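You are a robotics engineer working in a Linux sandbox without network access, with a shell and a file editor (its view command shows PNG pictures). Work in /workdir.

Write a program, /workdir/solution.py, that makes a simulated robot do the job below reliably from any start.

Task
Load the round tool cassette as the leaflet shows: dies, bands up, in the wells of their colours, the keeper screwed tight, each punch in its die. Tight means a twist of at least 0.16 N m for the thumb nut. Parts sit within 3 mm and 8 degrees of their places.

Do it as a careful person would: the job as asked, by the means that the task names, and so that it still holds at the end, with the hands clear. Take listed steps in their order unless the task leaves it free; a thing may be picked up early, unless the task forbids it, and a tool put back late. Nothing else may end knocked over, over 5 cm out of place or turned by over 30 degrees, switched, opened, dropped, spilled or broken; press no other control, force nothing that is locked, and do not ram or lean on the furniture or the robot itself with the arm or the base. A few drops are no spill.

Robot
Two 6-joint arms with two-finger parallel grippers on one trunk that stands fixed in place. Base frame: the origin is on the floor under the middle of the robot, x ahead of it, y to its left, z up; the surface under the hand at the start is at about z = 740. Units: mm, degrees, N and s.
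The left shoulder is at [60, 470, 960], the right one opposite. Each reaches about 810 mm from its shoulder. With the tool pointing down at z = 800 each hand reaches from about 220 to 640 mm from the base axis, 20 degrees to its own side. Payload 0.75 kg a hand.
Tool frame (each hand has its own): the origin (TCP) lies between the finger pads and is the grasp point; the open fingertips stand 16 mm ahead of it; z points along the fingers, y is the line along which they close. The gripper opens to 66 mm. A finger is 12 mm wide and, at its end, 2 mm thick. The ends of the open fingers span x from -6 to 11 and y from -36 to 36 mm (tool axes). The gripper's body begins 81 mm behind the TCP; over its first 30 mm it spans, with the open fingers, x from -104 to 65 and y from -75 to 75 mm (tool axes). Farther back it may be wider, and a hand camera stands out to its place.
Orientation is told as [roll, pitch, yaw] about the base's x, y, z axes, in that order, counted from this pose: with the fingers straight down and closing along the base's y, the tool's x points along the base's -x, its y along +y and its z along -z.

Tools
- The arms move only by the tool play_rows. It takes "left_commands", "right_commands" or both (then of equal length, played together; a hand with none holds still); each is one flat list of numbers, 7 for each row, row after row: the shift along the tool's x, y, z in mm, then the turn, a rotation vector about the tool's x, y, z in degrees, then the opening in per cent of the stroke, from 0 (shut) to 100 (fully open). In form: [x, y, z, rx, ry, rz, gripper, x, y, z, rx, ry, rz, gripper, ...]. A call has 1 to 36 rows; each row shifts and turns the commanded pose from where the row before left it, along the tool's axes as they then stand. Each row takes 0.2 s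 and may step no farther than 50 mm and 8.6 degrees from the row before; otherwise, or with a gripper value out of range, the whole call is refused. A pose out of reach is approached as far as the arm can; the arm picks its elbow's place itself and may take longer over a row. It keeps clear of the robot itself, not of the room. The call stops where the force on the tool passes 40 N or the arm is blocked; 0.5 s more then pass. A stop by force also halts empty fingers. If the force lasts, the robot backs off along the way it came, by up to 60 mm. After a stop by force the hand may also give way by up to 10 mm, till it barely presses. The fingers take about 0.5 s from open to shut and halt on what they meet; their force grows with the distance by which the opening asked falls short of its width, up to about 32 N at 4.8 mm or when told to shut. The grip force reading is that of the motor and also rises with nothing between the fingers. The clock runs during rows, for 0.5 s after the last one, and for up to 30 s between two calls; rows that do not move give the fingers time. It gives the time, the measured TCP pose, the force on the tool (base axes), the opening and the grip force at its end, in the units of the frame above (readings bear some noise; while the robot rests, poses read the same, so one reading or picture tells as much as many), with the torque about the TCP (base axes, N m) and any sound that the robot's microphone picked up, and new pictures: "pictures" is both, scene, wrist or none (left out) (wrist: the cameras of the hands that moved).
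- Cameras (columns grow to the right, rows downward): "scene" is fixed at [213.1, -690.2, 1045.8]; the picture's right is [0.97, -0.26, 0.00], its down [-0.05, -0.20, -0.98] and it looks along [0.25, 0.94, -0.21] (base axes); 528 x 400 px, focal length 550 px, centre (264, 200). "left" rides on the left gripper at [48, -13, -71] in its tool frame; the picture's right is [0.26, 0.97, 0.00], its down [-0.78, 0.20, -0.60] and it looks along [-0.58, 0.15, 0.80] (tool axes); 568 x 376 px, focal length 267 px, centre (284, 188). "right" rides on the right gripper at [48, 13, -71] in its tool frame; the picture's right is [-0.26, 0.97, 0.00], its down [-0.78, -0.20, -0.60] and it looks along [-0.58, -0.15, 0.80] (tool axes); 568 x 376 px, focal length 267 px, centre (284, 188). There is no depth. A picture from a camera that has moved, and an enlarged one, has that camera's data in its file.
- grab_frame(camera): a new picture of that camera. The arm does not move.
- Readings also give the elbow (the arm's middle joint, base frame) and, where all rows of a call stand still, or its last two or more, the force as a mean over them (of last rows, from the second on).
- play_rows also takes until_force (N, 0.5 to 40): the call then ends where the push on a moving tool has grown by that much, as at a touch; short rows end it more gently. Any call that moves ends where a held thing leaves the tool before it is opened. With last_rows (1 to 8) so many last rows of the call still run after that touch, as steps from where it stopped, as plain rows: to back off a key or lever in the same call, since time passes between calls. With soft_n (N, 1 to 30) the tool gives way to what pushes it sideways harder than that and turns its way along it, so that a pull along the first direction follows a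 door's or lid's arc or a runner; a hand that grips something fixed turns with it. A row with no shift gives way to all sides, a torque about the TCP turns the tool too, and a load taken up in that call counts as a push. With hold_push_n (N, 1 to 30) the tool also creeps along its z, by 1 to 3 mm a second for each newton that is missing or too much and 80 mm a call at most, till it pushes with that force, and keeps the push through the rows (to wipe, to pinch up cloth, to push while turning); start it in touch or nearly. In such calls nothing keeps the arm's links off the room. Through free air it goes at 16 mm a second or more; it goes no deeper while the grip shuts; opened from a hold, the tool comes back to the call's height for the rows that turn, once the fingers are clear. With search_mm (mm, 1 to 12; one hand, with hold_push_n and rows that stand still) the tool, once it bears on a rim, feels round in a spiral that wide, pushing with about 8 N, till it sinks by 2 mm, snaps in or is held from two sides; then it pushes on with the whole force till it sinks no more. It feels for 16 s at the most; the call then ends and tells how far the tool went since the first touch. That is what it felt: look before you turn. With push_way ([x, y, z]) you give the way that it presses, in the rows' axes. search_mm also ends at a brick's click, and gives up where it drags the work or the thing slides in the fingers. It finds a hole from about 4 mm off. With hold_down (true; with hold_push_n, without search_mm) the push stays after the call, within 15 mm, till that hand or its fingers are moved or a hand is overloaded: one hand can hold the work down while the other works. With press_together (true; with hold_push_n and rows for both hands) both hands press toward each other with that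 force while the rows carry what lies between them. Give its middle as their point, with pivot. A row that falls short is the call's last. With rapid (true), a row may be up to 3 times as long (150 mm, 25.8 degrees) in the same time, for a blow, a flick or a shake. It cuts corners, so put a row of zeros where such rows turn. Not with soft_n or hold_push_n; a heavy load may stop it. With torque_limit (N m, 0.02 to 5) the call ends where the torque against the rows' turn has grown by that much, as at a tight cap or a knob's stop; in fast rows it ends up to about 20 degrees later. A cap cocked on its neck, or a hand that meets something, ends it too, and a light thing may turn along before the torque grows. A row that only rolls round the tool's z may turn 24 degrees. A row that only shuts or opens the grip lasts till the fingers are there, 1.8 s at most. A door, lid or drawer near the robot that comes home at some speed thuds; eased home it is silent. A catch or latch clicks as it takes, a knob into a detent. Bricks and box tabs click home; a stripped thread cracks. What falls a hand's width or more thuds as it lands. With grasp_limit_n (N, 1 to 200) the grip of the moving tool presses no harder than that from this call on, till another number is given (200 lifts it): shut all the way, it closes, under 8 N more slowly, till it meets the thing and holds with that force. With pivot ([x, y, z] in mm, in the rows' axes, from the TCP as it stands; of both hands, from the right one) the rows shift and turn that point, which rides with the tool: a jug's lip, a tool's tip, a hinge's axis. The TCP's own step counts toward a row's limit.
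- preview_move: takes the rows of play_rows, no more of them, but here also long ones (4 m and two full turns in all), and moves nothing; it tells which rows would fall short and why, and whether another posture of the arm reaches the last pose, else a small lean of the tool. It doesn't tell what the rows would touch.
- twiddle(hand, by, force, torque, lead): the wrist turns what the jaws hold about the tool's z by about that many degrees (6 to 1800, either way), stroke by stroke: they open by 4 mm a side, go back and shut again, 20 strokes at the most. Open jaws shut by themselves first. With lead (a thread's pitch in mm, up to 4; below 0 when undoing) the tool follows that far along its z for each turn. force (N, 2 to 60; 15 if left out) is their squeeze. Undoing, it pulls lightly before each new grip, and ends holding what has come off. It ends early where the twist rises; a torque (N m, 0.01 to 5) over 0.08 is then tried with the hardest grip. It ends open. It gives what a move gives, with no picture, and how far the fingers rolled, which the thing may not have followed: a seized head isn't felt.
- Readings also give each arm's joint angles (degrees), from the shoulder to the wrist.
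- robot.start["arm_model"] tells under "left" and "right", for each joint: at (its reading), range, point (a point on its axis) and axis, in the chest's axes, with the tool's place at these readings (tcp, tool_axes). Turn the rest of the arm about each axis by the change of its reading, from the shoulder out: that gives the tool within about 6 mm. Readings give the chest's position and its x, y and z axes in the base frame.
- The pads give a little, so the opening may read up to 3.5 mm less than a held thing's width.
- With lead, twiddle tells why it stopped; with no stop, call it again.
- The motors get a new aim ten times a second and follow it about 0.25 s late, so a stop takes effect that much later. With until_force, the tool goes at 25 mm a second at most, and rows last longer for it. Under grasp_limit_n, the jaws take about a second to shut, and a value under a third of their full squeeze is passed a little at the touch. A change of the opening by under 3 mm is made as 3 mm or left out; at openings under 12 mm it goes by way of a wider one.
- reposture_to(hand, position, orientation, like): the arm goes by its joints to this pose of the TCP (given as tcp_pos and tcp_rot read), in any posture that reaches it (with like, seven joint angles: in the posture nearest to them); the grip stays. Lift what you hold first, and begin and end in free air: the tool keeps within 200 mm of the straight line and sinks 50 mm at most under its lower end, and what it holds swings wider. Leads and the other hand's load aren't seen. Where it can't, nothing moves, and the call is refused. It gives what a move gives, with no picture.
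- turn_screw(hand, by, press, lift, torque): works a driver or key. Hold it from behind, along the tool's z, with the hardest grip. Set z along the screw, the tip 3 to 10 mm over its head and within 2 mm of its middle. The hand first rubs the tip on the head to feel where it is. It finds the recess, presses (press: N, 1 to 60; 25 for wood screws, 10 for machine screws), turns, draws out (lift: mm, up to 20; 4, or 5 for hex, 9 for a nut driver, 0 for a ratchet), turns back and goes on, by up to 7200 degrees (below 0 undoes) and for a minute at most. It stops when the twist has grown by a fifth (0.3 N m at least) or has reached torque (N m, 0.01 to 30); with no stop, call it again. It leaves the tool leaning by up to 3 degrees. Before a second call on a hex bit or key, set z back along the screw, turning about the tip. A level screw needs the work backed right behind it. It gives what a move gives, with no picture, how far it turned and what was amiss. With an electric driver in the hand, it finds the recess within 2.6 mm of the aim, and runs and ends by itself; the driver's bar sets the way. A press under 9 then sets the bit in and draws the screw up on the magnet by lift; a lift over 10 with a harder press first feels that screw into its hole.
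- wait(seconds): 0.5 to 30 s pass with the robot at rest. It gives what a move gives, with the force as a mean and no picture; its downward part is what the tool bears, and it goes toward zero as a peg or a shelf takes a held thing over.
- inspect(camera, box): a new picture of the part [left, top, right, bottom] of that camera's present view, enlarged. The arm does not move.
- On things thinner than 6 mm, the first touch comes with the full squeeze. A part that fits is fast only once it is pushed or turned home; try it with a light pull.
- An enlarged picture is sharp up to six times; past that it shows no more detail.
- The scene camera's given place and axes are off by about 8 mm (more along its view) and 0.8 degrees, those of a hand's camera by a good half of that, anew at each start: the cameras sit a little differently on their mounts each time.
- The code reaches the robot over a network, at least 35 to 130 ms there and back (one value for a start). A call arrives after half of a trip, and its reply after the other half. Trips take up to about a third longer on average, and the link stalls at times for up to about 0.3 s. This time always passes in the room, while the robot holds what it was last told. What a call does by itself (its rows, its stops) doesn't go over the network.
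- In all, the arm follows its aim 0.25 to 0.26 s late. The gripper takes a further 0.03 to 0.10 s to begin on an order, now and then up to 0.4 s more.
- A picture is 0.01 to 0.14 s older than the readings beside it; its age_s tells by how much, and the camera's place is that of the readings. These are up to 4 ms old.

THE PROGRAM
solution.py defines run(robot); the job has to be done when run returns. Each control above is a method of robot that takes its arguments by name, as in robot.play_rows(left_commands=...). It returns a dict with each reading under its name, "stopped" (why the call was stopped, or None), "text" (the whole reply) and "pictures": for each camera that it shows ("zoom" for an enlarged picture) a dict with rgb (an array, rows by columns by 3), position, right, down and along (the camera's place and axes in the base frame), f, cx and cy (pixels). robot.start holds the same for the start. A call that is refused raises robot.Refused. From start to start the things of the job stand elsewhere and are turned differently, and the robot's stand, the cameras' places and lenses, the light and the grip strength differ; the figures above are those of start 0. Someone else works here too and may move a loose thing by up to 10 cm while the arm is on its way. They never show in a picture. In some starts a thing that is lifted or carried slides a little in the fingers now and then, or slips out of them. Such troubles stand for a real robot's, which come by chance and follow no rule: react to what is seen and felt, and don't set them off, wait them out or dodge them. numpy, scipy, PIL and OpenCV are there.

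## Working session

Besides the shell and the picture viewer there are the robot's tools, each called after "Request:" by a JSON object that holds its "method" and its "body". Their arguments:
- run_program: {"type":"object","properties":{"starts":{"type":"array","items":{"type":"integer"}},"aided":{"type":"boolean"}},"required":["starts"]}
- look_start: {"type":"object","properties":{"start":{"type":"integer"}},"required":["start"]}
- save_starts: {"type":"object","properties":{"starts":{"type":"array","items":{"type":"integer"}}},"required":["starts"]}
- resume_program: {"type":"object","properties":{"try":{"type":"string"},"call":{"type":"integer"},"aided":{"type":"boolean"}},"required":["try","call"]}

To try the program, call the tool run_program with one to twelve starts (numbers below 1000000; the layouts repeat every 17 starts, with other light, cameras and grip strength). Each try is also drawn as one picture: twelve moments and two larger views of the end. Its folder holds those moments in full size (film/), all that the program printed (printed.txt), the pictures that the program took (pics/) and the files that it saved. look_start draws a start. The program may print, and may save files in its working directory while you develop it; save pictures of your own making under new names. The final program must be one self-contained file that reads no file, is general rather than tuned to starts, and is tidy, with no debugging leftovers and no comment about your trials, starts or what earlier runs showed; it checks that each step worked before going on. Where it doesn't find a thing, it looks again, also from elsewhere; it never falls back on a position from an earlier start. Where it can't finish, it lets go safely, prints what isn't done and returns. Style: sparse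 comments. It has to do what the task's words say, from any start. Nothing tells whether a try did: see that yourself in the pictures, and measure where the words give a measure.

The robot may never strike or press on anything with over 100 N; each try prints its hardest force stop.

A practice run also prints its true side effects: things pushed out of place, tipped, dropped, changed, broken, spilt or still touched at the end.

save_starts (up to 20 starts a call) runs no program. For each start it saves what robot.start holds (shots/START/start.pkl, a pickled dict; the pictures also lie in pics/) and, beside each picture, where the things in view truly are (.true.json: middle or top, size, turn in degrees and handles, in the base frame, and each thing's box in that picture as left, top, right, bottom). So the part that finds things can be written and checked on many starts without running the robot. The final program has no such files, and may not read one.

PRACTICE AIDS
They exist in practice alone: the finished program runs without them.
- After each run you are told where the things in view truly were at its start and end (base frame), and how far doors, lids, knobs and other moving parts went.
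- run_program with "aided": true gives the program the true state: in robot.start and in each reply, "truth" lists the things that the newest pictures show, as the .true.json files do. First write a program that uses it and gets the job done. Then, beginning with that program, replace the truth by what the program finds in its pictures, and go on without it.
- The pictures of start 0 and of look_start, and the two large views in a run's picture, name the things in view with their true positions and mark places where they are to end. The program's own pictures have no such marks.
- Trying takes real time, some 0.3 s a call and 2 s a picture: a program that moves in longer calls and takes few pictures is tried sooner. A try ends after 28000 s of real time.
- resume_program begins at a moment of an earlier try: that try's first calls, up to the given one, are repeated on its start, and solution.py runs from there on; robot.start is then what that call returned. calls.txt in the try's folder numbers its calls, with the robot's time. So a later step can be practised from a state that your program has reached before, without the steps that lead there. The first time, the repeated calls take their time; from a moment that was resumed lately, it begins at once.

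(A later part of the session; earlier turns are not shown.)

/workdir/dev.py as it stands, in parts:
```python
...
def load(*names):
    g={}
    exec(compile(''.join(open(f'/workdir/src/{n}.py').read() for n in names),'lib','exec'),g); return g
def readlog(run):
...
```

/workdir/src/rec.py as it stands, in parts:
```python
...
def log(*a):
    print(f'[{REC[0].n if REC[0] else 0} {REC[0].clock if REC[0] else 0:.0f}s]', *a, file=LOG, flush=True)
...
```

```bash
cd /workdir && cat src/g_find.py src/g_plan.py src/rec.py exp.py
```

```text
# ---------------------------------------------------------------- finding the parts

class Finder:
    """Looks over the table for the parts whose places are not known."""

    # a part's coloured patch: its height, how far off its middle may lie, its least and greatest size
    PATCHES = {'die': (19, 22, 8, 900), 'punch': (52, 14, 8, 600), 'nut': (13, 12, 60, 1400), 'stand': (18, 45, 1500, 2e4)}

    def __init__(self, bench):
        self.bench = bench

    def lost(self):
        return [part for part in self.bench.parts if part.state == 'lost']

    def ways(self, part):
        """The ways in which the part may lie: (yaw, pitch)."""
        if part.kind in ('base', 'stand', 'keeper'):
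            return [(yaw, 0) for yaw in range(0, int(part.period), 10)]
        return [(0, 0), (0, 180)] + [(yaw, 90) for yaw in range(0, 360, 12)]

    def cues(self, view, part):
        """Pixels at which the part may show, the point of the part that they would be, and how nearly."""
        if part.kind == 'keeper' or (part.kind == 'base' and self.bench.keeper.state == 'seated'):
            x, y = np.meshgrid(np.arange(200, 700, 50.0), np.arange(-400, 480, 50.0))
            points = np.c_[x.ravel(), y.ravel(), np.full(x.size, TABLE)]
            if part.kind == 'base':
                points = points[np.linalg.norm((points - part.last)[:, :2], axis=1) < 140]
            uv = view.project(points)
            return [(pixel, np.zeros(3), 30) for pixel in uv[view.inside(uv, -10)]]
        if part.kind == 'base':
            return [(pixel, WELL_RING * heading(angle) + BASE_TOP * EZ, 24)
                    for colour, angle in WELLS.items() for pixel in view.patches(colour, 60, 2500)]
        height, reach, *sizes = self.PATCHES[part.kind]
        pixels = view.patches(part.colour or {'nut': 'brass', 'stand': 'wood'}[part.kind], *sizes)
        clear = self.bench.sight(view, part).open_to(apply(inv(view.T), view.on_level(pixels, TABLE + 12)))
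        return [(pixel, height * EZ, reach) for pixel in pixels[clear]]

    def free(self, view, part, at):
        """Whether the part could stand at this place, and near enough to be made out."""
        blocks = [block[:6] + (2 * TABLE,) for p in self.bench.parts if p.state == 'loose' and p is not part
                  for block in p.blocks()]
        return (170 < at[0] < 720 and -450 < at[1] < 520 and norm((at - view.T[:3, 3])[:2]) < 340
                and clearance(np.eye(4), at[None] * (1, 1, 0) + TABLE * EZ, blocks, 1e4)[0] > -1)

    def guesses(self, view, part, cue, shape, ways):
        """How well the part matches at the cue in each way: (score, place, yaw, pitch), the best first."""
        (pixel, point, reach), found = cue, []
        for yaw, pitch in ways:
            T = pose(rot(EZ * yaw), TABLE * EZ) @ part.rest(pitch)
            level = apply(T, point)
            T = shifted(T, view.on_level(pixel, level[2]) - level)
            if self.free(view, part, apply(T, point * EZ)):
                C, score = slide(view, shape, inv(view.T) @ T, reach)
                middle = apply(T, point)
                at = T[:3, 3] + view.on_level(view.pixel(apply(C, point)), middle[2]) - middle
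                found.append((score, at, yaw, pitch))
        return sorted(found, key=lambda guess: -guess[0])

    def confirm(self, arm, part, point, reach, at):
        """Take a close picture of a likely place and fit the part in each way that it may lie."""
        bench = self.bench
        view = arm.look(at, part.radius + part.height * (0.9 if part.kind == 'punch' else 0.4) + 10 + norm(point[:2]))
        guesses = self.guesses(view, part, (view.project(at), point, reach), bench.shape_of(part), self.ways(part))
        tried = [g for pitch in (0, 90, 180) for g in [g for g in guesses if g[3] == pitch][:2] if g[0] > 0.6 * guesses[0][0]]
        fits = []
        for _, place, yaw, pitch in tried:
            part.put(place, yaw, pitch, 20.0, 10.0 if pitch == 90 or not part.colour else 60.0)
            fit = bench.match(view, part, 5.0)
            fits.append((fit[2] - 0.1 * (pitch != 0), fit, bench.belief[part.name], pitch))
        if fits:
            score, fit, place, pitch = max(fits, key=lambda fit: fit[0])
            log('confirm', part.name, [(round(float(f[1][2]), 2), f[3]) for f in fits], place)
            part.put(place, place[3], pitch, 20.0, 15.0)
            if score > 0.5 and bench.accept(view, part, *fit):
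                return
            dump(view, bench.shape_of(part), fit[0])
        part.state = 'lost'

    def rummage(self, arm, part, at):
        """Fit a part that has fallen and may lean or lie on something, in any way at all, near this point."""
        bench = self.bench
        view = bench.sight(arm.look(at, part.radius + part.height + 12), part)
        if part is bench.keeper:
            shape, point, step, steepest = keeper_shape(holes=False), 10 * EZ, 12, 40
        else:
            shape, point, step, steepest = part.shape, self.PATCHES[part.kind][0] * EZ, 13 if part.kind == 'punch' else 20, 181
        tilts = [tilt * heading(a) for tilt in range(0, steepest, step)
                 for a in np.linspace(0, 360, 1 + int(360 * math.sin(math.radians(tilt)) / step), endpoint=False)]
        starts = [pose(rot(tilt), view.on_level(view.project(at), TABLE + level) - rot(tilt) @ point)
                  for tilt in tilts for level in (25, 60)]
        ranked = sorted((slide(view, shape, inv(view.T) @ T, 24) for T in starts), key=lambda fit: -fit[1])
        freedom, fits = np.diag(np.square([8, 8, 8, 10, 10, 5])), []
        for C, _ in ranked[:12]:
            C = refine(view, shape, C, C, freedom, 2.5)[0]
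            C = spin(view, part.shape, C, part.period) if part.period else C
            fits.append(refine(view, part.shape, C, C, freedom, 1.0))
        C, _, score = max(fits, key=lambda fit: fit[2])
        lowest = apply(view.T @ C, part.skin())[:, 2].min() - TABLE
        rests = clearance(view.T @ C, part.skin(), bench.blocks(), 1e4).min() < 7
        log('rummage', part.name, round(score, 2), untwist(view.T @ C), round(lowest, 1), rests)
        dump(view, part.shape, C)
        if score > 0.52 and lowest > -4 and rests:
            bench.judge(part, view.T @ C)

    def fallen(self, view, part):
        """Points at which a part may show that has gone from its last place."""
        bench = self.bench
        if part.last is None or part not in bench.loading or bench.base.state == 'lost':
            return []
        if part is bench.keeper:
            pixels = [view.project(bench.base.T[:3, 3] + 45 * EZ)]
        else:
            known = [p for p in bench.parts if p.state == 'loose' and p is not bench.base]
            pixels = [pixel for pixel in view.patches(part.colour or 'brass', 25, 2500)
                      if all(norm(view.on_level(pixel, p.middle[2]) - p.middle) > p.size for p in known)]
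        points = [view.on_level(pixel, TABLE + 40) for pixel in pixels if view.inside(pixel, 25)]
        near = [at for at in points if norm((at - view.T[:3, 3])[:2]) < 240 and at[0] < bench.wall + 40]
        return sorted(near, key=lambda at: norm(at - part.last))[:3]

    def scan(self, view):
        bench, arm = self.bench, view.arm
        for part in self.lost():
            view = arm.own(view)
            shape, ways = bench.shape_of(part), self.ways(part)
            if part is bench.keeper:
                shape, ways = keeper_shape(holes=False), ways[:1]
            ranked = [(*best[0], cue) for cue in self.cues(view, part)
                      for best in [self.guesses(view, part, cue, shape, ways)] if best]
            likely = []
            for score, place, yaw, pitch, (_, point, reach) in sorted(ranked, key=lambda guess: -guess[0]):
                at = place + rot(EZ * yaw) @ part.rest(pitch)[:3, :3] @ point
                if score > 0.36 and all(norm(place - other[0]) > 20 for other in likely):
                    likely.append((place, point, reach, view.project(at), at[2]))
            for _, point, reach, pixel, level in likely[:3]:
                if part.state == 'lost':
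                    self.confirm(arm, part, point, reach, view.on_level(pixel, level))
            for at in self.fallen(arm.own(view), part):
                if part.state == 'lost':
                    self.rummage(arm, part, at)

    def viewpoints(self):
        """A hand and poses for it, of which the first that it reaches will do."""
        left, right = self.bench.arms
        for last in [part.last for part in self.lost() if part.last is not None]:
            arm = min(self.bench.arms, key=lambda a: norm(a.chain.shoulder - last) + 150 * (a.load is not None))
            outward = bearing(last - arm.chain.shoulder)
            for turn, aside in ((0, 0), (45, 40), (-45, 40), (0, -90)):
                at = np.r_[last[:2], TABLE + 20] + aside * heading(outward + 2 * turn)
                axes = [hand_axes(outward + turn * k, lean) for lean in range(0, 41, 10) for k in (1, 0.4)]
                yield arm, [pose(R, at - R @ (-25, 0, 165)) for R in axes]
        for shift in (0, 110, -110):
            rows = [(250 + abs(shift) / 3, 0), (380 - abs(shift) / 3, 5), (470, 15 + abs(shift) / 10)]
            for arm, y, order in ((left, 220 + shift, rows), (right, -130 - shift, rows[::-1])):
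                for x, lean in order:
                    yield arm, [pose(hand_axes(0, lean + more), (x, y, TABLE + 210)) for more in (0, 10, 20, 30)]

    def survey(self, wanted):
        """Look from one place after another, first where lost parts were last, till the wanted ones are found."""
        for arm, poses in self.viewpoints():
            if all(part.state != 'lost' for part in wanted):
                return
            T = next((T for T in poses if arm.reaches(T)), None)
            if T is not None:
                self.bench.use(arm)
                arm.opening = arm.opening if arm.load else arm.STROKE
                self.bench.travel(arm, T)
                self.scan(arm.look())


# ---------------------------------------------------------------- choosing grips

# a grip is told by its slant against the part's axis and its yaw about that axis
SLANTS, YAWS = np.arange(-180, 180, 5), np.arange(-180, 180, 10)
GRIP_AXES = np.array([[hand_axes(yaw, slant) for yaw in YAWS] for slant in SLANTS])
UPRIGHT_REACH = 578.0


class Planner:
    """Finds the hand and grip that bring a part to its seat, by way of the table if need be."""

    def __init__(self, bench):
        self.bench, self.known = bench, {}

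    def strain(self, arm, poses, gap, blocks, rise):
        """How awkward it is to come down to each pose; infinite where it can't be done."""
        flat = poses.reshape(-1, 4, 4)
        cost = np.full(len(flat), np.inf)
        ok = (flat[:, 2, 2] < -0.45) & (flat[:, 2, 0] < 0.8) & (np.abs(flat[:, 2, 1]) < 0.3)
        ok[ok] = arm.reaches(flat[ok]) & arm.reaches(above(flat[ok], rise))
        if ok.any():
            T, skin = flat[ok], hand_skin(gap)
            lever = np.linalg.norm((skin - PAD)[:, ::2], axis=1) + 5
            way = np.array([T, shifted(T, 18 * EZ), above(T, 25), above(T, rise)])
            room = (clearance(way, skin, blocks, self.bench.wall) / lever).min(axis=(0, 2))
            q, lean = arm.joints(T), np.degrees(np.arcsin(np.clip(-T[:, 2, 0], -1, 1)))
            terms = [lean / 28, np.minimum(lean, 0) / 25, T[:, 2, 1] / 0.1, np.maximum(48 - q[:, 2], 0) / 14, q[:, 3] / 55,
                     np.maximum(32 - q[:, 4], 0) / 10, q[:, 5] / 130, np.maximum(0.2 - room, 0) / 0.09]
            cost[ok] = np.where(room > 0.05, np.square(terms).sum(0), np.inf)
        return cost.reshape(poses.shape[:-2])

    def grips(self, part, T, height):
        """The tool's pose for each grip on the part at T, taken at this height along its axis."""
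        poses = np.zeros(GRIP_AXES.shape[:2] + (4, 4))
        poses[..., :3, :3], poses[..., 3, 3] = GRIP_AXES, 1
        poses[..., :3, 3] = height * EZ - GRIP_AXES @ part.pad
        return T @ poses

    def seating(self, arm, part, height):
        """The strain of seating the part, for each grip."""
        bench = self.bench
        T = shifted(bench.base.T @ bench.seat(part, 0.0), part.drop * EZ)
        cost = 1.5 * self.strain(arm, self.grips(part, T, height), part.width + 9, bench.blocks(part), 60)
        if part is bench.nut:
            cost[SLANTS != 0] = np.inf
        if part.period:
            cost = np.maximum(cost, np.maximum(np.roll(cost, 1, 1), np.roll(cost, -1, 1)) - 1)
        cost = np.min([np.roll(cost, k, 1) for k in range(0, 36, int(part.period or 10) // 10)], axis=0)
        return cost.max(1, keepdims=True) if part.kind == 'punch' else cost

    def spots(self, part):
        """Free places on the table that suit both hands, the best first."""
        x, y = np.meshgrid(np.arange(270, 481, 15.0), np.arange(-150, 301, 15.0))
        points = np.c_[x.ravel(), y.ravel(), np.full(x.size, TABLE + 200)]
        blocks = [block[:6] + (2 * TABLE,) for block in self.bench.blocks(part)]
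        free = clearance(np.eye(4), points, blocks, 1e4) - part.radius
        far = [np.linalg.norm(points[:, :2] - arm.chain.shoulder[:2], axis=1) for arm in self.bench.arms]
        spots = []
        for weight in (1.0, 0.15, 0.0):
            cost = (np.maximum(far[0] - 530, 0) + weight * np.maximum(far[1] - 530, 0)) / 40 + np.maximum(85 - free, 0) / 15
            cost += np.linalg.norm(points[:, :2] - (340, 30), axis=1) / 400
            for spot in spots:
                cost[np.linalg.norm(points[:, :2] - spot, axis=1) < 50] = np.inf
            spots.append(points[np.where(free > 22, cost, np.inf).argmin(), :2])
        return spots

    def places(self, part):
        """All poses in which the part could be set down, the upright ones first."""
        spots = self.spots(part)
        ways = [(spot, 0, 0) for spot in spots] + [(spot, 90, yaw) for spot in spots for yaw in range(0, 360, 30)]
        return [pose(rot(EZ * yaw), (*spot, TABLE)) @ part.rest(pitch) for spot, pitch, yaw in ways]

    def resting(self, arm, part, n, height):
        """The least strain of each slant with the part in its n-th place on the table."""
        key = 'resting', arm.side, n, height
            grips = self.grips(part, self.known['places'][n], height)
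            self.known[key] = self.strain(arm, grips, part.width + 16, self.bench.blocks(part), 60).min(1, keepdims=True)

    def onward(self, arm, part, height, hops):
        """For each grip: the least strain still to come, and the number of the place to rest the part in, if any."""
        key = 'onward', arm.side, height, hops
            best = self.seating(arm, part, height) + 0 * YAWS
            choice = np.full(best.shape, -1)
            for n, T in enumerate(self.known['places'] if hops else ()):
                again = part.grip_height(T)
                after = min((self.resting(other, part, n, again) + self.onward(other, part, again, hops - 1)[0]).min()
                            for other in self.bench.arms)
                total = self.resting(arm, part, n, height) + part.relay_cost + after
                best, choice = np.minimum(best, total), np.where(total < best, n, choice)
            self.known[key] = best, choice

    def pick(self, part):
        """The hand, its pose and opening for taking the part, and where to rest it (None: straight to its seat)."""
        place, options = self.bench.where(part), []
        places = self.places(part)[:15 if pitch_of(place) else 3]
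        self.known, height = {'places': places}, part.grip_height(place)
        grips = self.grips(part, place, height)
        blocks = self.bench.blocks(part) if part.state == 'askew' else self.bench.blocks()
        for arm in self.bench.arms:
            rest, choice = self.onward(arm, part, height, 2)
            for spare, penalty in ((22, 0.0), (11, 1.0)):
                total = self.strain(arm, grips, part.width + spare, blocks, 60) + rest + penalty
                best = np.unravel_index(total.argmin(), total.shape)
                options.append((total[best], arm, grips[best], part.width + spare, choice[best]))
        total, arm, T, opening, choice = min(options, key=lambda option: option[0])
        if not np.isfinite(total):
            raise Blocked(f'no hand can bring the {part.name} to its place')
        log('plan', part.name, arm.side, 'cost', round(total, 1), 'lean', round(math.degrees(math.asin(-T[2, 0]))), 'yaw', round(bearing(np.cross(T[:3, 1], EZ))), 'open', opening, 'rest', None if choice < 0 else (places[choice][:3, 3], pitch_of(places[choice])))
        return arm, T, opening, None if choice < 0 else places[choice]

    def hold(self, part, slant):
        """The hand and its pose for a grip, up to this slant, on a part that stays where it sits."""
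        grips = self.grips(part, self.bench.base.T @ self.bench.seat(part), part.hold)[np.abs(SLANTS) <= slant]
        costs = [self.strain(arm, grips, part.width + 12, self.bench.blocks(), 60) for arm in self.bench.arms]
        if not np.isfinite(np.min(costs)):
            raise Blocked(f'no hand can hold the {part.name} where it sits')
        side, *best = np.unravel_index(np.argmin(costs), np.shape(costs))
        return self.bench.arms[side], grips[tuple(best)]

    def berth(self):
        """How to shift the base so that a hand can stand upright over it; None if it may stay."""
        bench = self.bench
        at = bench.base.T[:3, 3]
        far = lambda p: min(norm((p - arm.chain.shoulder)[:2]) for arm in bench.arms)
        if far(at) < UPRIGHT_REACH:
            return None
        blocks = [b[:6] + (2 * TABLE,) for b in bench.blocks(bench.base, *bench.dies.values(), bench.keeper)]
        gaps = lambda d: clearance(np.eye(4), at + 99 * EZ + np.linspace(0, 1, 9)[:, None] * d, blocks, 1e4) - bench.base.radius
        shifts = [length * heading(a) for length in range(20, 131, 5) for a in range(0, 360, 10)]
        shifts = [d for d in shifts if far(at + d) < UPRIGHT_REACH - 8 and gaps(d).min() > min(gaps(d)[0] - 0.5, 6)]
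        if not shifts:
            raise Blocked('there is no room to bring the base nearer')
        return min(shifts, key=lambda d: norm(d) + 0.8 * far(at + d))

    def put(self, arm, places):
        """Of these poses for the held part, the number of the one that strains least; None if none will do."""
        cost = self.strain(arm, np.array(places) @ inv(arm.grasp), arm.load.width + 9, self.bench.blocks(), 45)
        return int(cost.argmin()) if np.isfinite(cost.min()) else None


import pickle, time
np.set_printoptions(precision=2, suppress=True, linewidth=200)
LOG = open('log.txt', 'w'); DUMPS = [0]; REC = [None]
def log(*a):
    print(f'[{REC[0].n if REC[0] else 0} {REC[0].clock if REC[0] else 0:.0f}s]', *a, file=LOG, flush=True)
def dump(view, shape, C):
    im = np.clip(view.rgb, 0, 255).astype(np.uint8)[..., ::-1].copy()
    X = shape.outline(inv(C)[:3, 3])[0]; Y = apply(C, X)
    for u, o in zip(view.pixel(Y), view.open_to(Y)):
        if np.abs(u).max() < 3000: cv2.circle(im, (int((u[0] - .5) * 16), int((u[1] - .5) * 16)), 16, (0, 255, 0) if o else (255, 0, 255), -1, cv2.LINE_AA, 4)
    DUMPS[0] += 1; cv2.imwrite(f'fit_{REC[0].n:03d}_{DUMPS[0]:03d}.jpg', im)
class Recorder:
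    def __init__(s, robot):
        s._r = robot; s.start = robot.start; s.Refused = robot.Refused; s.f = open('log.pkl', 'wb'); s.n = 0; REC[0] = s; s.truth = {}; s.clock = 0
        s.put('start', {}, robot.start)
    def put(s, name, kw, r):
        r = dict(r); s.clock = r.get('clock', s.clock)
        for t in r.get('truth') or (): s.truth[t['name']] = t
        if r.get('pictures'):
            r['pictures'] = {k: dict(v, rgb=cv2.imencode('.png', np.ascontiguousarray(v['rgb']))[1]) for k, v in r['pictures'].items()}
        pickle.dump((name, kw, r), s.f); s.f.flush()
    def __getattr__(s, name):
        def call(**kw):
            r = getattr(s._r, name)(**kw); s.n += 1; s.put(name, kw, r); return r
        return call
def truth_name(p, T):
    for n in T:
        if (p.kind in n.split()[-1:] or (p.kind == 'keeper' and 'keeper' in n)) and (not p.colour or p.colour in n): return n
def from_truth(b, robot):
    for p in b.parts:
        n = truth_name(p, robot.truth)
        if n and robot.truth[n]['tilt'] < 10: p.put(robot.truth[n]['centre'], robot.truth[n]['yaw'], 0, 3.0, 3.0)


def save_state(b):
    d = dict(belief=b.belief.__dict__, start={k: v for k, v in b.robot.start.items() if k != 'truth'}, truth=b.robot.truth, n=b.robot.n,
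             arms=[{k: (v.name if k == 'load' and v else v) for k, v in a.__dict__.items() if k not in ('robot', 'belief', 'chain', 'reply')} for a in b.arms],
             tight=b.tight, wall=b.wall, parts=[{k: v for k, v in p.__dict__.items() if k not in ('belief', 'shape')} for p in b.parts])
    pickle.dump(d, open(f'state_{b.robot.n:03d}.pkl', 'wb')); log('state saved')
def load_state(robot, path):
    d = pickle.load(open(path, 'rb')); now = robot.start; robot.start = d['start']; robot.n = d['n']; robot.truth = d['truth']
    b = Job(robot); b.tight, b.wall = d.get('tight', False), d.get('wall', 570); b.belief.__dict__.update(d['belief'])
    for p, s in zip(b.parts, d['parts']): p.__dict__.update({k: s[k] for k in ('pitch', 'turn', 'state', 'last', 'askew')})
    for a, s in zip(b.arms, d['arms']):
        a.__dict__.update(s); a.load = next((p for p in b.parts if p.name == s['load']), None)
    return b
def tell(b, *parts):
    for p in parts:
        t = b.robot.truth.get(truth_name(p, b.robot.truth)); T = b.where(p) if p.state not in ('lost', 'held') else np.eye(4)
        log('TRUTH', p.name, *([t['centre'], t['yaw'], t['tilt']] if t else []), '| believed', p.state, p.pitch, apply(T, p.height / 2 * EZ), round(bearing(T[:3, 2 if p.pitch == 90 else 0])))
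def text(r):
    return ' | '.join(l for l in r['text'].split('\n') if not any(k in l for k in ('chest', 'elbow', 'joint angles', 'joints allow')))




def run(robot):
    job = Job(Recorder(robot))
    job.attempt(job.begin)
    job.load()
    job.finish()
```

```bash
cd /workdir && cat lg.py; ls runs; python lg.py 017_start3 'tighten|stroke|regrip|TROUBLE|TRUTH|judge|check' 200 527 | cut -c1-200 | head -150
```

```text
import sys,glob,re
pat=sys.argv[2] if len(sys.argv)>2 else 'TROUBLE|plan|check|tighten|tow|flats|lowered'
for d in sorted(glob.glob(f'/workdir/runs/{sys.argv[1]}*'),key=lambda d:int(d.split('start')[1])):
    print('==',d.split('/')[-1])
    for l in open(d+'/log.txt'):
        n=int(re.match(r'\[(\d+)',l)[1]) if l.startswith('[') else 0
        if len(sys.argv)>4 and not int(sys.argv[3])<=n<=int(sys.argv[4]): continue
        if re.search(pat,l) and 'state saved' not in l: print(re.sub(r' +',' ',l.rstrip()).replace('[ ','[')[:170])
002_start2
003_start13
004_start0
005_start0
006_start0
007_start0
008_start0
009_start0
010_start0
011_start0
012_start13
012_start14
012_start5
013_start13
013_start14
013_start5
014_start1
014_start13
015_start5
016_start1
016_start13
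016_start2
016_start3
017_start1
017_start13
017_start2
017_start3
== 017_start3
[203 295s] regrip [-1.4 0.07 -0.16] [-0.25 0.43 4.67 0.2 -0.51 155.33] [0.32 0.27 0. ]
[206 309s] stroke 160 True [0.06, 0.35, 0.14] [-0.51 -0.38 -0.59] 29.2
[210 314s] regrip [-1.48 -0.32 1.55] [0.19 0.52 3.61 0.23 -0.25 155.24] [0.16 0.05 0. ]
[217 332s] stroke 160 True [-0.15, -0.05, 0.09] [0.18 -0.51 -1.2 ] 29.2
[221 338s] regrip [-1.04 -1.45 -0.09] [0.4 0.49 2.57 0.08 -0.64 154.74] [0.19 0.27 -0. ]
[224 352s] stroke 160 True [-0.07, -0.4, 0.02] [-0.23 -0.4 -0.87] 29.2
[228 358s] regrip [-0.78 -1.68 0.66] [0.65 0.45 1.36 0. -0.53 155.29] [0.17 -0.38 -0. ]
[233 375s] stroke 160 True [-0.13, -0.1, 0.13] [-0.82 -0.98 -1.19] 29.2
[237 380s] regrip [0.49 -1.41 -0.42] [1.41 0.63 0.5 -0.02 -0.69 155.78] [0.35 -0.53 -0. ]
[242 391s] stroke -68 False [0.11, 0.14, -0.2] [1.3 1.03 -0.73] 29.6
[243 392s] tighten 0.15 lag 2.5 -68.45081918968289 29.2
[244 393s] tighten 0.17 lag 2.195907718076242 -65.64672690775913 29.2
[245 394s] tighten 0.18 lag 2.4076622672262005 -63.35848145690908 29.2
[246 395s] tighten 0.23 lag 2.528791262704239 -60.97961045238712 29.2
[247 396s] tighten 0.2 lag 2.282938002850017 -58.233757192532906 29.2
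[248 397s] tighten 0.11 lag 2.328496926091624 -55.7793161157745 29.2
[249 398s] tighten 0.16 lag 2.318691967841218 -53.2695111575241 29.2
[250 399s] tighten 0.2 lag 2.2133091278768404 -50.664128317559715 29.2
[251 400s] tighten 0.17 lag 2.5955000604566294 -48.54631925013951 29.2
[252 401s] tighten 0.16 lag 2.3716180812024845 -45.82243727088536 29.2
[256 405s] regrip [-1.47 1.05 -0.4 ] [1.84 0.91 -0.01 0.05 -0.45 157.13] [0.63 0.09 -0. ]
[263 414s] stroke -141 False [0.14, 0.29, -0.25] [-0.3 -0.09 -0.49] 29.2
[264 415s] tighten 0.28 lag 2.293010451871936 -140.48948355299808 29.2
[265 416s] tighten 0.27 lag 2.198639785942305 -137.89511288706845 29.2
[266 417s] tighten 0.2 lag 2.1123647494006264 -135.30883785052677 29.2
[267 418s] tighten 0.21 lag 2.045043151453598 -132.74151625257974 29.2
[268 419s] tighten 0.25 lag 1.7846347604356083 -129.98110786156175 29.2
[269 420s] tighten 0.21 lag 2.141458278163128 -127.83793137928929 29.2
[270 421s] tighten 0.23 lag 1.9651026848342639 -125.16157578596042 29.2
[271 422s] tighten 0.24 lag 1.9014226788582391 -122.5978957799844 29.2
[272 423s] tighten 0.19 lag 1.8241265462415015 -120.02059964736767 28.8
[273 424s] tighten 0.36 lag 1.6897400071378144 -117.38621310826399 28.8
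[277 427s] regrip [-3.43 -2.45 -0.78] [2.61 0.31 0.14 0.12 -0.62 156.65] [0.56 -0.01 0. ]
[286 438s] stroke -154 False [0.12, 0.03, -0.2] [0.4 -0.22 -0.22] 29.6
[287 439s] tighten 0.28 lag 2.194312712281345 -153.567872740227 29.2
[288 440s] tighten 0.23 lag 1.9688502254034574 -150.84241025334913 29.2
[289 441s] tighten 0.22 lag 2.194470021606321 -148.568030049552 29.2
[290 442s] tighten 0.28 lag 2.421256142607916 -146.2948161705536 29.2
[291 443s] tighten 0.24 lag 2.204500334391156 -143.57806036233683 29.2
[292 444s] tighten 0.25 lag 2.313313328823881 -141.18687335676955 29.2
[293 445s] tighten 0.28 lag 2.327026288795139 -138.7005863167408 29.2
[294 446s] tighten 0.28 lag 2.3449386405301595 -136.21849866847583 29.2
[295 448s] tighten 0.32 lag 2.549174868271848 -133.9227348962175 29.2
[296 448s] tighten 0.16 lag 1.822529354079336 -130.69608938202498 29.2
[300 452s] regrip [2.23 0.94 0.38] [2.61 0.35 0.21 0.2 -0.81 157.04] [-0.01 -0.57 0. ]
[305 458s] stroke -158 False [0.1, 0.23, -0.21] [0. 0.01 -0.29] 29.6
[306 459s] tighten 0.26 lag 2.181290606886563 -157.35461329821192 29.2
[307 460s] tighten 0.29 lag 2.1204489754420592 -154.7937716667674 29.2
[308 461s] tighten 0.32 lag 2.0579189071865187 -152.2312415985119 29.2
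[309 462s] tighten 0.15 lag 1.6045342382997774 -149.27785692962516 29.2
[310 463s] tighten 0.16 lag 1.6637919467535482 -146.8371146380789 29.2
[311 464s] tighten 0.25 lag 1.9700581956893473 -144.6433808870147 29.2
[312 465s] tighten 0.22 lag 1.8299023253713358 -142.0032250166967 29.2
[313 466s] tighten 0.16 lag 1.593894343634588 -139.26721703495994 29.2
[314 467s] tighten 0.24 lag 2.024313979168568 -137.19763667049392 29.2
[315 468s] tighten 0.15 lag 1.7261425695298271 -134.39946526085518 29.2
[319 471s] regrip [0.84 0.92 -1.63] [2.68 0.25 0.24 0.15 -0.64 156.64] [-0.01 -0.48 0. ]
[321 474s] stroke -154 False [0.15, 0.23, -0.24] [-0.2 0.4 0.01] 29.6
[322 475s] tighten 0.26 lag 2.3689160838809187 -153.9276709440116 29.2
[323 476s] tighten 0.26 lag 1.7616689164080128 -150.8204237765387 29.2
[324 477s] tighten 0.22 lag 1.930712702070565 -148.48946756220124 29.2
[325 478s] tighten 0.2 lag 1.8779458372438285 -145.9367006973745 29.2
[326 479s] tighten 0.25 lag 1.7952487319373631 -143.35400359206804 29.2
[327 480s] tighten 0.22 lag 1.7261117830852584 -140.78486664321596 29.2
[328 481s] tighten 0.26 lag 1.8724586225113171 -138.431213482642 29.2
[329 482s] tighten 0.28 lag 1.7748165087520817 -135.83357136888276 29.2
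[330 483s] tighten 0.3 lag 2.3057527780241855 -133.86450763815486 29.2
[331 484s] tighten 0.27 lag 2.032886400903351 -131.09164126103403 29.2
[335 487s] regrip [1.62 1.17 -1.66] [2.6 0.16 0.13 0.23 -0.68 156.32] [0.02 -0.68 -0. ]
[345 499s] check nut 0.8 [0.63 0.1 -0.42 0.46 -0.65 0.07]
[345 499s] judge nut [0.63 0.1 -0.42 0.46 -0.65 0.07] True
[345 499s] TRUTH nut [481.0, 333.0, 797.0] -42.0 0 | believed seated 0 [473.64 325.45 796.85] 166
[345 499s] TRUTH base [481.0, 333.0, 769.0] -3.0 0 | believed loose 0 [473.64 325.45 768.85] -4
[353 516s] stroke 86 False [0.13, 0.28, -0.25] [-0.28 -4.26 -0. ] 29.2
[354 517s] tighten 0.13 lag 1.670944488606679 87.22319762770104 29.2
[355 518s] tighten 0.23 lag 1.9946014686981357 89.39954064760958 29.2
[356 519s] tighten 0.22 lag 1.5236990599543248 92.37044305635338 29.2
[357 520s] tighten 0.16 lag 2.0595389457478177 94.3346031705599 29.2
[358 521s] tighten 0.26 lag 1.6311627055688973 97.26297941073882 29.2
[359 522s] tighten 0.09 lag 1.668283032333818 99.7258590839739 29.2
[360 523s] tighten 0.27 lag 2.1182835068002532 101.77585860950747 29.2
[361 524s] tighten 0.23 lag 2.160021145820096 104.23412097048762 29.2
[362 525s] tighten 0.26 lag 1.9853416342307924 106.90880048207694 29.2
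[363 526s] tighten 0.23 lag 2.098153096389666 109.29598901991807 29.2
[367 531s] regrip [-0.78 -4.86 -0.23] [-0.66 -0.31 0.35 0.03 -0.73 159.18] [0.11 -0.22 0. ]
[376 542s] stroke -150 False [0.09, 0.33, -0.24] [-0.1 0.78 -0.2 ] 29.6
[377 543s] tighten 0.22 lag 2.521888232594648 -150.35595632452905 29.2
[378 544s] tighten 0.23 lag 2.8071058132320275 -148.14117390516643 29.2
[379 546s] tighten 0.24 lag 2.400546351748204 -145.2346144436826 29.2
[380 546s] tighten 0.25 lag 2.4995926158001396 -142.83366070773454 29.2
[381 548s] tighten 0.22 lag 2.3086746997227863 -140.14274279165718 29.2
[382 549s] tighten 0.25 lag 2.723029362005434 -138.05709745393983 29.2
[383 550s] tighten 0.27 lag 2.6016094637807043 -135.4356775557151 29.2
[384 551s] tighten 0.3 lag 2.732066961262234 -133.06613505319663 29.2
[385 552s] tighten 0.25 lag 2.816289252325433 -130.65035734425985 29.2
[386 553s] tighten 0.29 lag 2.589218411406577 -127.92328650334099 29.2
[390 556s] regrip [1.43 1.21 -0.9 ] [-0.97 -0.44 0.5 0.31 -0.49 160.61] [0.12 0.06 0. ]
[399 567s] stroke -153 False [0.17, 0.28, -0.22] [0.21 0.49 -0.2 ] 29.6
[400 568s] tighten 0.27 lag 2.503898675551369 -153.22850027727057 29.2
[401 569s] tighten 0.23 lag 2.1705353751966356 -150.3951369769158 29.2
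[402 570s] tighten 0.25 lag 2.06962719893869 -147.79422880065786 29.2
[403 571s] tighten 0.18 lag 1.993023116122373 -145.21762471784157 29.2
[404 572s] tighten 0.09 lag 1.8419316125888656 -142.56653321430807 29.2
[405 573s] tighten 0.17 lag 2.0507643752741274 -140.27536597699333 29.2
[406 574s] tighten 0.23 lag 2.2701000452993867 -137.99470164701856 29.2
[407 575s] tighten 0.25 lag 2.2560969097051213 -135.48069851142432 29.2
[408 576s] tighten 0.3 lag 2.153575808397619 -132.87817741011682 29.2
[409 577s] tighten 0.26 lag 2.5663619728678384 -130.790963574587 29.2
[413 580s] regrip [1.73 1.15 -1.16] [-0.91 -0.27 0.68 0.4 -0.45 160.4 ] [-0.05 -0.02 -0. ]
[420 589s] stroke -156 False [0.18, 0.32, -0.26] [-0.09 0.21 -0.09] 29.6
[421 590s] tighten 0.18 lag 2.1188532411391066 -155.26292448110047 29.2
[422 591s] tighten 0.31 lag 2.2525304763165934 -152.89660171627796 29.2
[423 592s] tighten 0.25 lag 1.9260523037242478 -150.0701235436856 29.2
[424 593s] tighten 0.28 lag 1.9703513085767952 -147.61442254853813 29.2
[425 594s] tighten 0.09 lag 1.7330887577214469 -144.87715999768278 29.2
[426 595s] tighten 0.17 lag 1.7748401067150326 -142.41891134667637 29.2
[427 596s] tighten 0.24 lag 2.011373180253571 -140.1554444202149 29.2
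[428 597s] tighten 0.23 lag 2.3419140806191194 -137.98598532058048 29.2
[429 598s] tighten 0.3 lag 2.352658232054779 -135.49672947201614 29.2
[430 599s] tighten 0.24 lag 2.456626589822349 -133.1006978297837 29.2
[434 602s] regrip [1.32 1.29 -1.97] [-0.85 -0.38 0.56 0.29 -0.57 160.15] [0.21 -0.09 0. ]
[441 611s] stroke -154 False [0.15, 0.24, -0.26] [-0.1 0.2 -0.1] 29.6
[442 612s] tighten 0.25 lag 2.2520662512951617 -153.54052387466677 29.2
[443 613s] tighten 0.2 lag 1.8634968309456497 -150.65195445431726 29.2
[444 614s] tighten 0.24 lag 1.59336809845189 -147.8818257218235 29.2
[445 615s] tighten 0.24 lag 2.1208494000540554 -145.90930702342567 29.2
[446 616s] tighten 0.21 lag 2.1394886847497787 -143.4279463081214 29.2
[447 617s] tighten 0.24 lag 1.6177586858725022 -140.40621630924412 29.2
[448 618s] tighten 0.25 lag 1.7290473160451256 -138.0175049394167 29.2
[449 619s] tighten 0.29 lag 1.9310918046955976 -135.71954942806718 29.2
[450 620s] tighten 0.26 lag 1.8467907705671962 -133.1352483939388 29.2
[451 621s] tighten 0.26 lag 1.947071196475889 -130.7355288198475 29.2
[455 624s] regrip [1.63 0.7 -0.25] [-0.71 -0.04 0.19 0.35 -0.64 160.12] [0.13 -0.36 0. ]
[458 631s] TROUBLE the left hand was stopped: stopped in row 12 (left hand): the held thing left the tool; the commanded pose is now the measured one
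[462 637s] TRUTH nut [492.0, 341.0, 797.0] -40.0 0 | believed askew 0 [474.31 325.57 797.06] -34
[462 637s] TRUTH base [492.0, 341.0, 769.0] -4.0 0 | believed loose 0 [473.62 325.64 768.87] -5
[464 640s] check nut 0.82 [4.02 11.82 -0.17 0.42 0.27 -0.96]
[464 640s] judge nut [-8.51 -9.79 -0.04 0.07 0.03 159.16] False
[464 640s] TROUBLE the nut has moved
[465 642s] TRUTH nut [492.0, 341.0, 797.0] -40.0 0 | believed askew 0 [484.31 332.97 796.83] -35
[465 642s] TRUTH base [492.0, 341.0, 769.0] -4.0 0 | believed loose 0 [473.62 325.64 768.87] -5
[467 645s] check nut 0.79 [0.25 0.08 -0.38 0.5 0.34 -0.03]
[467 645s] judge nut [-8.77 -9.77 -0.42 -0.27 0.81 159.13] False
[469 646s] check nut 0.46 [0.55 -0.2 0.65 2.35 -4.67 0.17]
[469 646s] judge nut [-9.21 -9.38 0.23 6.81 2.88 159.13] False
[472 652s] TROUBLE the left hand was stopped: stopped in row 6 (left hand): the held thing left the tool; the commanded pose is now the measured one
[474 656s] TRUTH nut [488.0, 343.0, 797.0] -39.0 0 | believed lost 0 [0. 0. 8.] 0
[474 656s] TRUTH base [488.0, 343.0, 769.0] -3.0 0 | believed loose 0 [473.62 325.64 768.87] -5
[478 658s] judge nut [-4.69 -10.56 -0.3 -0.03 0.02 -164.78] False
```

```bash
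cd /workdir && python lg.py 017_start2 'tighten|stroke|regrip|TROUBLE|judge' 0 600 | cut -c1-200 | head -60; cat runs/017_start3/printed.txt | tail -30; ls runs/017_start3 | grep -v fit_ | head -40
```

```text
== 017_start2
[71 72s] judge red die [0.14 -0.19 0.32 -0.1 0.33 0.01] True
[96 101s] judge yellow die [-0.38 0.02 -0.23 -0.55 1.07 -0.29] True
[118 130s] judge blue die [-0.2 0.25 0.39 0.07 0.9 0.03] True
[123 136s] TROUBLE the keeper is not where it was
[171 208s] judge keeper [-0.03 -0.08 -0.55 -0.37 -0.2 -0.32] True
[190 235s] stroke 159 True [0.29, 0.35, 0.09] [0.4 -0.41 -0.9 ] 29.1
[194 241s] regrip [-1.37 0.07 1.31] [0.17 -0.11 7.01 -0.08 1.14 158.56] [0.17 -0.43 0. ]
[198 255s] stroke 159 True [0.1, 0.38, 0.1] [0.1 0.09 -1.8 ] 29.1
[202 261s] regrip [-1.21 0.47 1.68] [-0.39 0.16 6.14 0.1 0.93 158.18] [0.64 0.58 -0. ]
[204 275s] stroke 160 True [0.1, 0.4, 0.09] [-0.1 0.4 -0.81] 29.3
[208 281s] regrip [-0.78 0.33 1.94] [-0.12 0.13 4.95 0.01 1.01 158.42] [0.86 0.4 -0. ]
[210 292s] stroke 160 True [0.03, 0.05, 0.06] [0.1 0.1 -0.5] 29.1
[214 298s] regrip [-0.38 -0.28 2.16] [-0.2 0.29 4.14 0.12 1.04 158.17] [0.82 0.24 -0. ]
[216 312s] stroke 159 True [-0.12, 0.14, 0.13] [-0.1 0. -0.8] 29.3
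[220 317s] regrip [-0.75 0.27 3.25] [-0.18 0.2 2.98 0.02 0.85 157.88] [0.86 0.33 0. ]
[225 333s] stroke 160 True [-0.16, -0.14, 0.06] [0. -0.8 -1.2] 29.3
[229 339s] regrip [0.03 -0.4 0.36] [0.02 0.11 1.65 0.1 0.93 157.61] [-0. -0.06 0. ]
[231 353s] stroke 159 True [-0.12, -0.01, 0.11] [-0.5 -0.1 -0.9] 29.1
[235 359s] regrip [-0.23 -0.16 1.01] [-0.81 0.6 0.65 0.07 0.74 157.37] [-0.16 -0.15 0. ]
[237 365s] stroke -84 False [0.09, -0.02, -0.32] [0.1 -0.1 -0.1] 29.3
[238 366s] tighten 0.21 lag 2.508402512643613 -84.4665357483176 29.3
[239 367s] tighten 0.37 lag 3.212934351299495 -82.67106758697348 29.3
[240 368s] tighten 0.39 lag 2.910252187221957 -79.86838542289594 29.3
[241 369s] tighten 0.33 lag 3.2240714877006837 -77.68220472337465 29.3
[245 373s] judge nut [0.14 0.09 -0.15 -0.57 -0.77 0. ] True
[267 402s] judge yellow punch [0.08 -0.26 0.86 -0.21 -0.37 -0.02] True
[294 434s] judge red punch [0.24 0.14 0.69 0.3 -0.26 0. ] True
[323 475s] judge blue punch [-0.04 0.2 0.62 -0.33 -0.38 0. ] True
the left hand was stopped: stopped in row 12 (left hand): the held thing left the tool; the commanded pose is now the measured one
the nut has moved
the left hand was stopped: stopped in row 6 (left hand): the held thing left the tool; the commanded pose is now the measured one
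the left hand was stopped: stopped in row 6 (left hand): the held thing left the tool; the commanded pose is now the measured one
the left hand was stopped: stopped in row 6 (left hand): the held thing left the tool; the commanded pose is now the measured one
the left hand was stopped: stopped in row 6 (left hand): the held thing left the tool; the commanded pose is now the measured one
the left hand was stopped: stopped in row 6 (left hand): the held thing left the tool; the commanded pose is now the measured one
Not done: nut (not found), yellow punch, red punch, blue punch
calls.txt
film
film.png
log.pkl
log.txt
pics
printed.txt
solution.py
state_036.pkl
state_044.pkl
state_076.pkl
state_084.pkl
state_099.pkl
state_107.pkl
state_126.pkl
state_135.pkl
state_146.pkl
state_164.pkl
state_172.pkl
state_345.pkl
state_462.pkl
state_465.pkl
state_474.pkl
state_478.pkl
state_487.pkl
state_491.pkl
state_500.pkl
state_504.pkl
state_513.pkl
state_517.pkl
state_526.pkl
```

```bash
cd /workdir && grep -l twiddle runs/*/calls.txt; cat dev.py | head -40; python - <<'E'
from dev import *
for run,lo,hi in (('017_start3',240,266),('017_start2',235,243)):
    L=readlog(f'runs/{run}/log.pkl') if 0 else None
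    import pickle
    f=open(f'runs/{run}/log.pkl','rb'); L=[]
    while True:
        try: L.append(pickle.load(f))
        except EOFError: break
    print(run)
    for t in L[0][2].get('truth',[]):
        if 'nut' in t['name'] or 'base' in t['name']: print(t)
    for i in range(lo,hi):
        n,kw,r=L[i]
        print(i,n,r.get('left_finger_force'),r.get('left_force'),r.get('left_torque'),r.get('left_joint angles'),r.get('stopped'))
E
```

```text
runs/009_start0/calls.txt
import glob, pickle, sys, os, json
import numpy as np, cv2
np.set_printoptions(precision=2, suppress=True, linewidth=200)
def load(*names):
    g={}
    exec(compile(''.join(open(f'/workdir/src/{n}.py').read() for n in names),'lib','exec'),g); return g
def readlog(run):
    out=[]
    with open(glob.glob(f'/workdir/runs/{run}*')[0]+'/log.pkl','rb') as f:
        while True:
            try: n,kw,r=pickle.load(f)
            except Exception: break
            for v in (r.get('pictures') or {}).values(): v['rgb']=cv2.imdecode(v['rgb'],1)
            out.append((n,kw,r))
    return out
def draw(view,items,scale=2,crop=None):
    im=np.clip(view.rgb,0,255).astype(np.uint8)[...,::-1]
    im=cv2.resize(im,None,fx=scale,fy=scale,interpolation=cv2.INTER_CUBIC); allu=[]
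    for shape,C in items:
        X=shape.outline(np.linalg.inv(C)[:3,3])[0]; Y=X@C[:3,:3].T+C[:3,3]; ok=view.open_to(Y) if len(Y) else []
        for u,o in zip(view.pixel(Y),ok):
            cv2.circle(im,(int((u[0]*scale-0.5)*16),int((u[1]*scale-0.5)*16)),14,(0,255,0) if o else (255,0,255),-1,cv2.LINE_AA,4); allu.append(u)
    if crop is not None and allu:
        a=np.array(allu)*scale; x0,y0=np.maximum(a.min(0)-crop,0).astype(int); x1,y1=(a.max(0)+crop).astype(int); c=im[y0:y1,x0:x1]
        if c.size: im=c
    return im
def sheet(ims,out='/workdir/tmp/m.png',cols=4,cell=(440,300),labels=None):
    w,h=cell; rows=(len(ims)+cols-1)//cols; M=np.zeros((rows*h,cols*w,3),np.uint8)
    for k,i in enumerate(ims):
        s=min(w/i.shape[1],h/i.shape[0]); i=cv2.resize(i,(int(i.shape[1]*s),int(i.shape[0]*s)),interpolation=cv2.INTER_AREA if s<1 else cv2.INTER_CUBIC)
        M[k//cols*h:k//cols*h+i.shape[0],k%cols*w:k%cols*w+i.shape[1]]=i
        if labels: cv2.putText(M,str(labels[k]),(k%cols*w+3,k//cols*h+13),0,0.45,(255,0,255),1)
    cv2.imwrite(out,M)
017_start3
{'name': 'cassette base', 'centre': [484.0, 333.0, 769.0], 'size': [120.0, 120.0, 58.0], 'yaw': 0.0, 'tilt': 0, 'foot_top_z': [740.0, 798.0]}
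{'name': 'thumb nut', 'centre': [559.0, 148.0, 748.0], 'size': [30.0, 30.0, 16.0], 'yaw': 147.0, 'tilt': 0, 'foot_top_z': [740.0, 756.0]}
240 play_rows 0.0 [2.4, -1.2, 4.4] [0.14, 0.3, -0.08] [17.8, 29.9, 0.0, 97.9, 1.2, 50.7, 159.8] None
241 play_rows 19.8 [4.9, -1.4, 9.8] [0.16, 0.39, -0.01] [17.7, 29.9, 0.0, 98.0, 1.2, 50.3, 159.8] None
242 play_rows 20.1 [0.2, -1.0, 0.9] [0.11, 0.14, -0.2] [17.5, 30.0, 0.0, 98.1, 1.4, 50.0, 68.4] stopped in row 12 (left hand): the torque grew by the amount asked; the commanded pose is now the measured one
243 play_rows 20.3 [-6.1, 2.0, -1.0] [-0.2, -0.39, 0.16] [17.5, 30.0, 0.0, 98.1, 1.4, 50.0, 68.4] None
244 play_rows 19.9 [-6.5, 1.9, -2.5] [-0.05, -0.36, 0.18] [17.5, 30.0, 0.0, 98.0, 1.4, 50.1, 65.7] None
245 play_rows 20.2 [-6.6, 2.8, -2.0] [-0.11, -0.35, 0.19] [17.5, 30.0, 0.0, 98.0, 1.4, 50.1, 63.3] None
246 play_rows 19.7 [-6.7, 1.7, -2.0] [-0.11, -0.32, 0.24] [17.5, 30.0, 0.0, 98.0, 1.4, 50.2, 60.9] None
247 play_rows 20.6 [2.5, -2.1, -1.5] [0.06, 0.0, 0.2] [17.5, 30.0, 0.0, 97.9, 1.4, 50.2, 58.1] None
248 play_rows 20.1 [1.9, -1.6, 0.8] [0.08, 0.23, 0.11] [17.6, 30.0, 0.0, 97.9, 1.4, 50.2, 55.7] None
249 play_rows 19.9 [-3.0, 0.1, -0.5] [0.05, -0.04, 0.16] [17.6, 30.0, 0.0, 97.9, 1.4, 50.2, 53.2] None
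250 play_rows 19.6 [-2.8, 0.2, -1.4] [-0.05, -0.22, 0.2] [17.6, 30.0, 0.0, 97.9, 1.4, 50.2, 50.7] None
251 play_rows 20.1 [-3.4, 0.3, -2.6] [-0.01, -0.26, 0.18] [17.5, 30.0, 0.0, 97.9, 1.4, 50.2, 48.5] None
252 play_rows 20.0 [-4.8, 1.0, -2.4] [-0.03, -0.34, 0.17] [17.5, 30.0, 0.0, 97.9, 1.4, 50.2, 45.7] None
253 play_rows 20.0 [-3.8, 2.5, -0.9] [-0.12, -0.22, -0.14] [17.6, 30.0, 0.0, 97.9, 1.2, 50.2, 46.2] None
254 play_rows 0.0 [1.4, -1.2, 0.7] [0.13, 0.27, -0.06] [17.6, 30.0, 0.0, 97.9, 1.3, 50.2, 46.8] None
255 play_rows 0.0 [-1.9, -0.6, 0.1] [0.11, 0.08, -0.1] [17.6, 30.0, 0.0, 97.9, 1.5, 50.2, 160.8] None
256 inspect None None None None None
257 play_rows 0.0 [12.5, -2.7, -6.1] [-0.21, -0.33, 0.03] [18.1, 30.0, 0.0, 97.9, 0.8, 50.6, 163.0] None
258 play_rows 0.1 [-1.1, -0.4, -8.5] [-0.12, -0.29, 0.01] [17.9, 28.5, 0.0, 97.7, 1.0, 52.5, 161.8] None
259 play_rows 0.1 [2.1, -0.7, 6.1] [0.1, 0.33, 0.04] [17.8, 29.9, 0.0, 98.3, 1.0, 50.4, 161.0] None
260 play_rows 0.1 [-0.8, 1.2, -8.6] [-0.17, -0.28, 0.01] [17.9, 28.3, 0.0, 97.8, 0.8, 52.5, 161.3] None
261 play_rows 0.2 [2.8, 0.2, 5.7] [0.17, 0.32, -0.09] [18.0, 30.0, 0.0, 97.9, 0.8, 50.4, 161.7] None
262 play_rows 20.6 [-0.2, 1.8, 8.0] [0.19, 0.26, -0.05] [17.9, 30.0, 0.0, 98.0, 0.9, 50.3, 161.5] None
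263 play_rows 20.2 [2.2, -0.3, 1.0] [0.14, 0.29, -0.25] [17.9, 30.1, 0.0, 98.0, 0.9, 50.3, 140.6] stopped in row 3 (left hand): the torque grew by the amount asked; the commanded pose is now the measured one
264 play_rows 19.6 [-5.8, 1.9, -2.4] [-0.16, -0.37, 0.28] [17.9, 30.1, 0.0, 98.0, 0.9, 50.4, 140.3] None
265 play_rows 20.5 [-6.3, 1.5, -2.1] [-0.1, -0.31, 0.27] [17.9, 30.1, 0.0, 97.9, 0.9, 50.4, 137.8] None
017_start2
{'name': 'cassette base', 'centre': [433.0, 126.0, 769.0], 'size': [120.0, 120.0, 58.0], 'yaw': -88.0, 'tilt': 0, 'foot_top_z': [740.0, 798.0]}
{'name': 'thumb nut', 'centre': [482.0, 249.0, 748.0], 'size': [30.0, 30.0, 16.0], 'yaw': 150.0, 'tilt': 0, 'foot_top_z': [740.0, 756.0]}
235 inspect None None None None None
236 play_rows 27.9 [-6.2, 6.2, -0.7] [-0.21, -0.35, -0.1] [42.4, 41.1, 0.0, 76.6, 0.6, 62.7, 159.7] None
237 play_rows 28.3 [0.6, 0.2, -0.3] [0.09, -0.02, -0.32] [42.4, 41.2, 0.0, 76.5, 0.5, 62.7, 84.4] stopped in row 10 (left hand): the torque grew by the amount asked; the commanded pose is now the measured one
238 play_rows 27.8 [2.1, -2.9, 1.4] [0.15, 0.39, 0.21] [42.4, 41.2, 0.0, 76.5, 0.5, 62.7, 84.4] None
239 play_rows 28.2 [2.0, -2.6, 0.4] [0.06, 0.18, 0.37] [42.4, 41.2, 0.0, 76.6, 0.5, 62.7, 82.7] None
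240 play_rows 27.9 [2.1, -1.7, 1.2] [0.05, 0.23, 0.39] [42.4, 41.2, 0.0, 76.6, 0.5, 62.7, 79.9] None
241 play_rows 27.8 [2.4, -2.1, -0.3] [0.08, 0.22, 0.33] [42.4, 41.1, 0.0, 76.6, 0.5, 62.7, 77.6] None
242 play_rows 27.9 [2.4, -2.6, 0.4] [0.15, 0.27, -0.24] [42.5, 41.1, 0.0, 76.6, 0.4, 62.7, 78.2] None
```

```bash
cd /workdir && grep -n twiddle runs/009_start0/calls.txt; python - <<'E'
from dev import *
L=readlog('009_start0')
for i,(n,kw,r) in enumerate(L):
    if n=='twiddle': print(i,kw); print(r['text'][:900]); print()
E
head -c 1500 runs/009_start0/printed.txt; python - <<'E'
from dev import *
import pickle,glob
for d in sorted(glob.glob('/workdir/runs/*')):
    try:
        f=open(d+'/log.pkl','rb')
    except: continue
    m={'left':0,'right':0}
    while True:
        try: n,kw,r=pickle.load(f)
        except Exception: break
        for s in m: m[s]=max(m[s],r.get(s+'_finger_force') or 0)
    print(d.split('/')[-1],m)
E
```

```text
138:138 215.3 s twiddle
138 {'hand': 'left', 'by': 720, 'force': 15, 'torque': 0.25, 'lead': 1.25}
clock: 215.3
left_tcp_pos: [381.1, 165.5, 818.8]
left_tcp_rot: [0.8, -3.6, 171.9]
left_force: [-4.8, 5.0, 0.0]
left_torque: [-0.35, -0.27, 0.13]
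left_finger_gap: 29.4
left_finger_force: 16.3
left_joint angles: [42.3, 30.6, 0.0, 93.9, 3.1, 58.0, -147.6]
left_elbow: [211.0, 333.1, 1188.0]
right_tcp_pos: [302.3, -427.4, 1004.5]
right_tcp_rot: [2.8, -2.8, 22.7]
right_force: [1.7, 0.9, -0.5]
right_torque: [-0.01, 0.0, 0.0]
right_finger_gap: 46.0
right_finger_force: 0.1
right_joint angles: [7.2, -21.7, 0.0, 122.6, 3.5, 77.1, -16.4]
right_elbow: [5.0, -477.1, 1260.9]
chest position: [0.0, -0.2, 959.9]
chest axes: [[1.0, 0.0, 0.0], [0.0, 1.0, 0.0], [0.0, 0.0, 1.0]]
fingers rolled: 153.0
strokes: 5
stopped: the arm has no room for the strokes

005_start0 {'left': 0.1, 'right': 0.2}
006_start0 {'left': 0.2, 'right': 0.3}
007_start0 {'left': 0.2, 'right': 0.3}
008_start0 {'left': 32.5, 'right': 0.2}
009_start0 {'left': 32.6, 'right': 32.4}
010_start0 {'left': 32.6, 'right': 0.1}
011_start0 {'left': 32.7, 'right': 32.6}
012_start13 {'left': 0.2, 'right': 0.2}
012_start14 {'left': 0.1, 'right': 0.2}
012_start5 {'left': 0.2, 'right': 0.2}
013_start13 {'left': 0.1, 'right': 0.2}
013_start14 {'left': 0.1, 'right': 0.2}
013_start5 {'left': 0.3, 'right': 0.1}
014_start1 {'left': 33.7, 'right': 33.6}
014_start13 {'left': 21.2, 'right': 0.2}
016_start1 {'left': 33.8, 'right': 0.2}
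016_start13 {'left': 21.7, 'right': 0.2}
016_start2 {'left': 28.6, 'right': 0.3}
016_start3 {'left': 20.7, 'right': 0.3}
017_start1 {'left': 33.6, 'right': 33.8}
017_start13 {'left': 21.7, 'right': 21.4}
017_start2 {'left': 28.7, 'right': 28.4}
017_start3 {'left': 20.8, 'right': 0.2}
```

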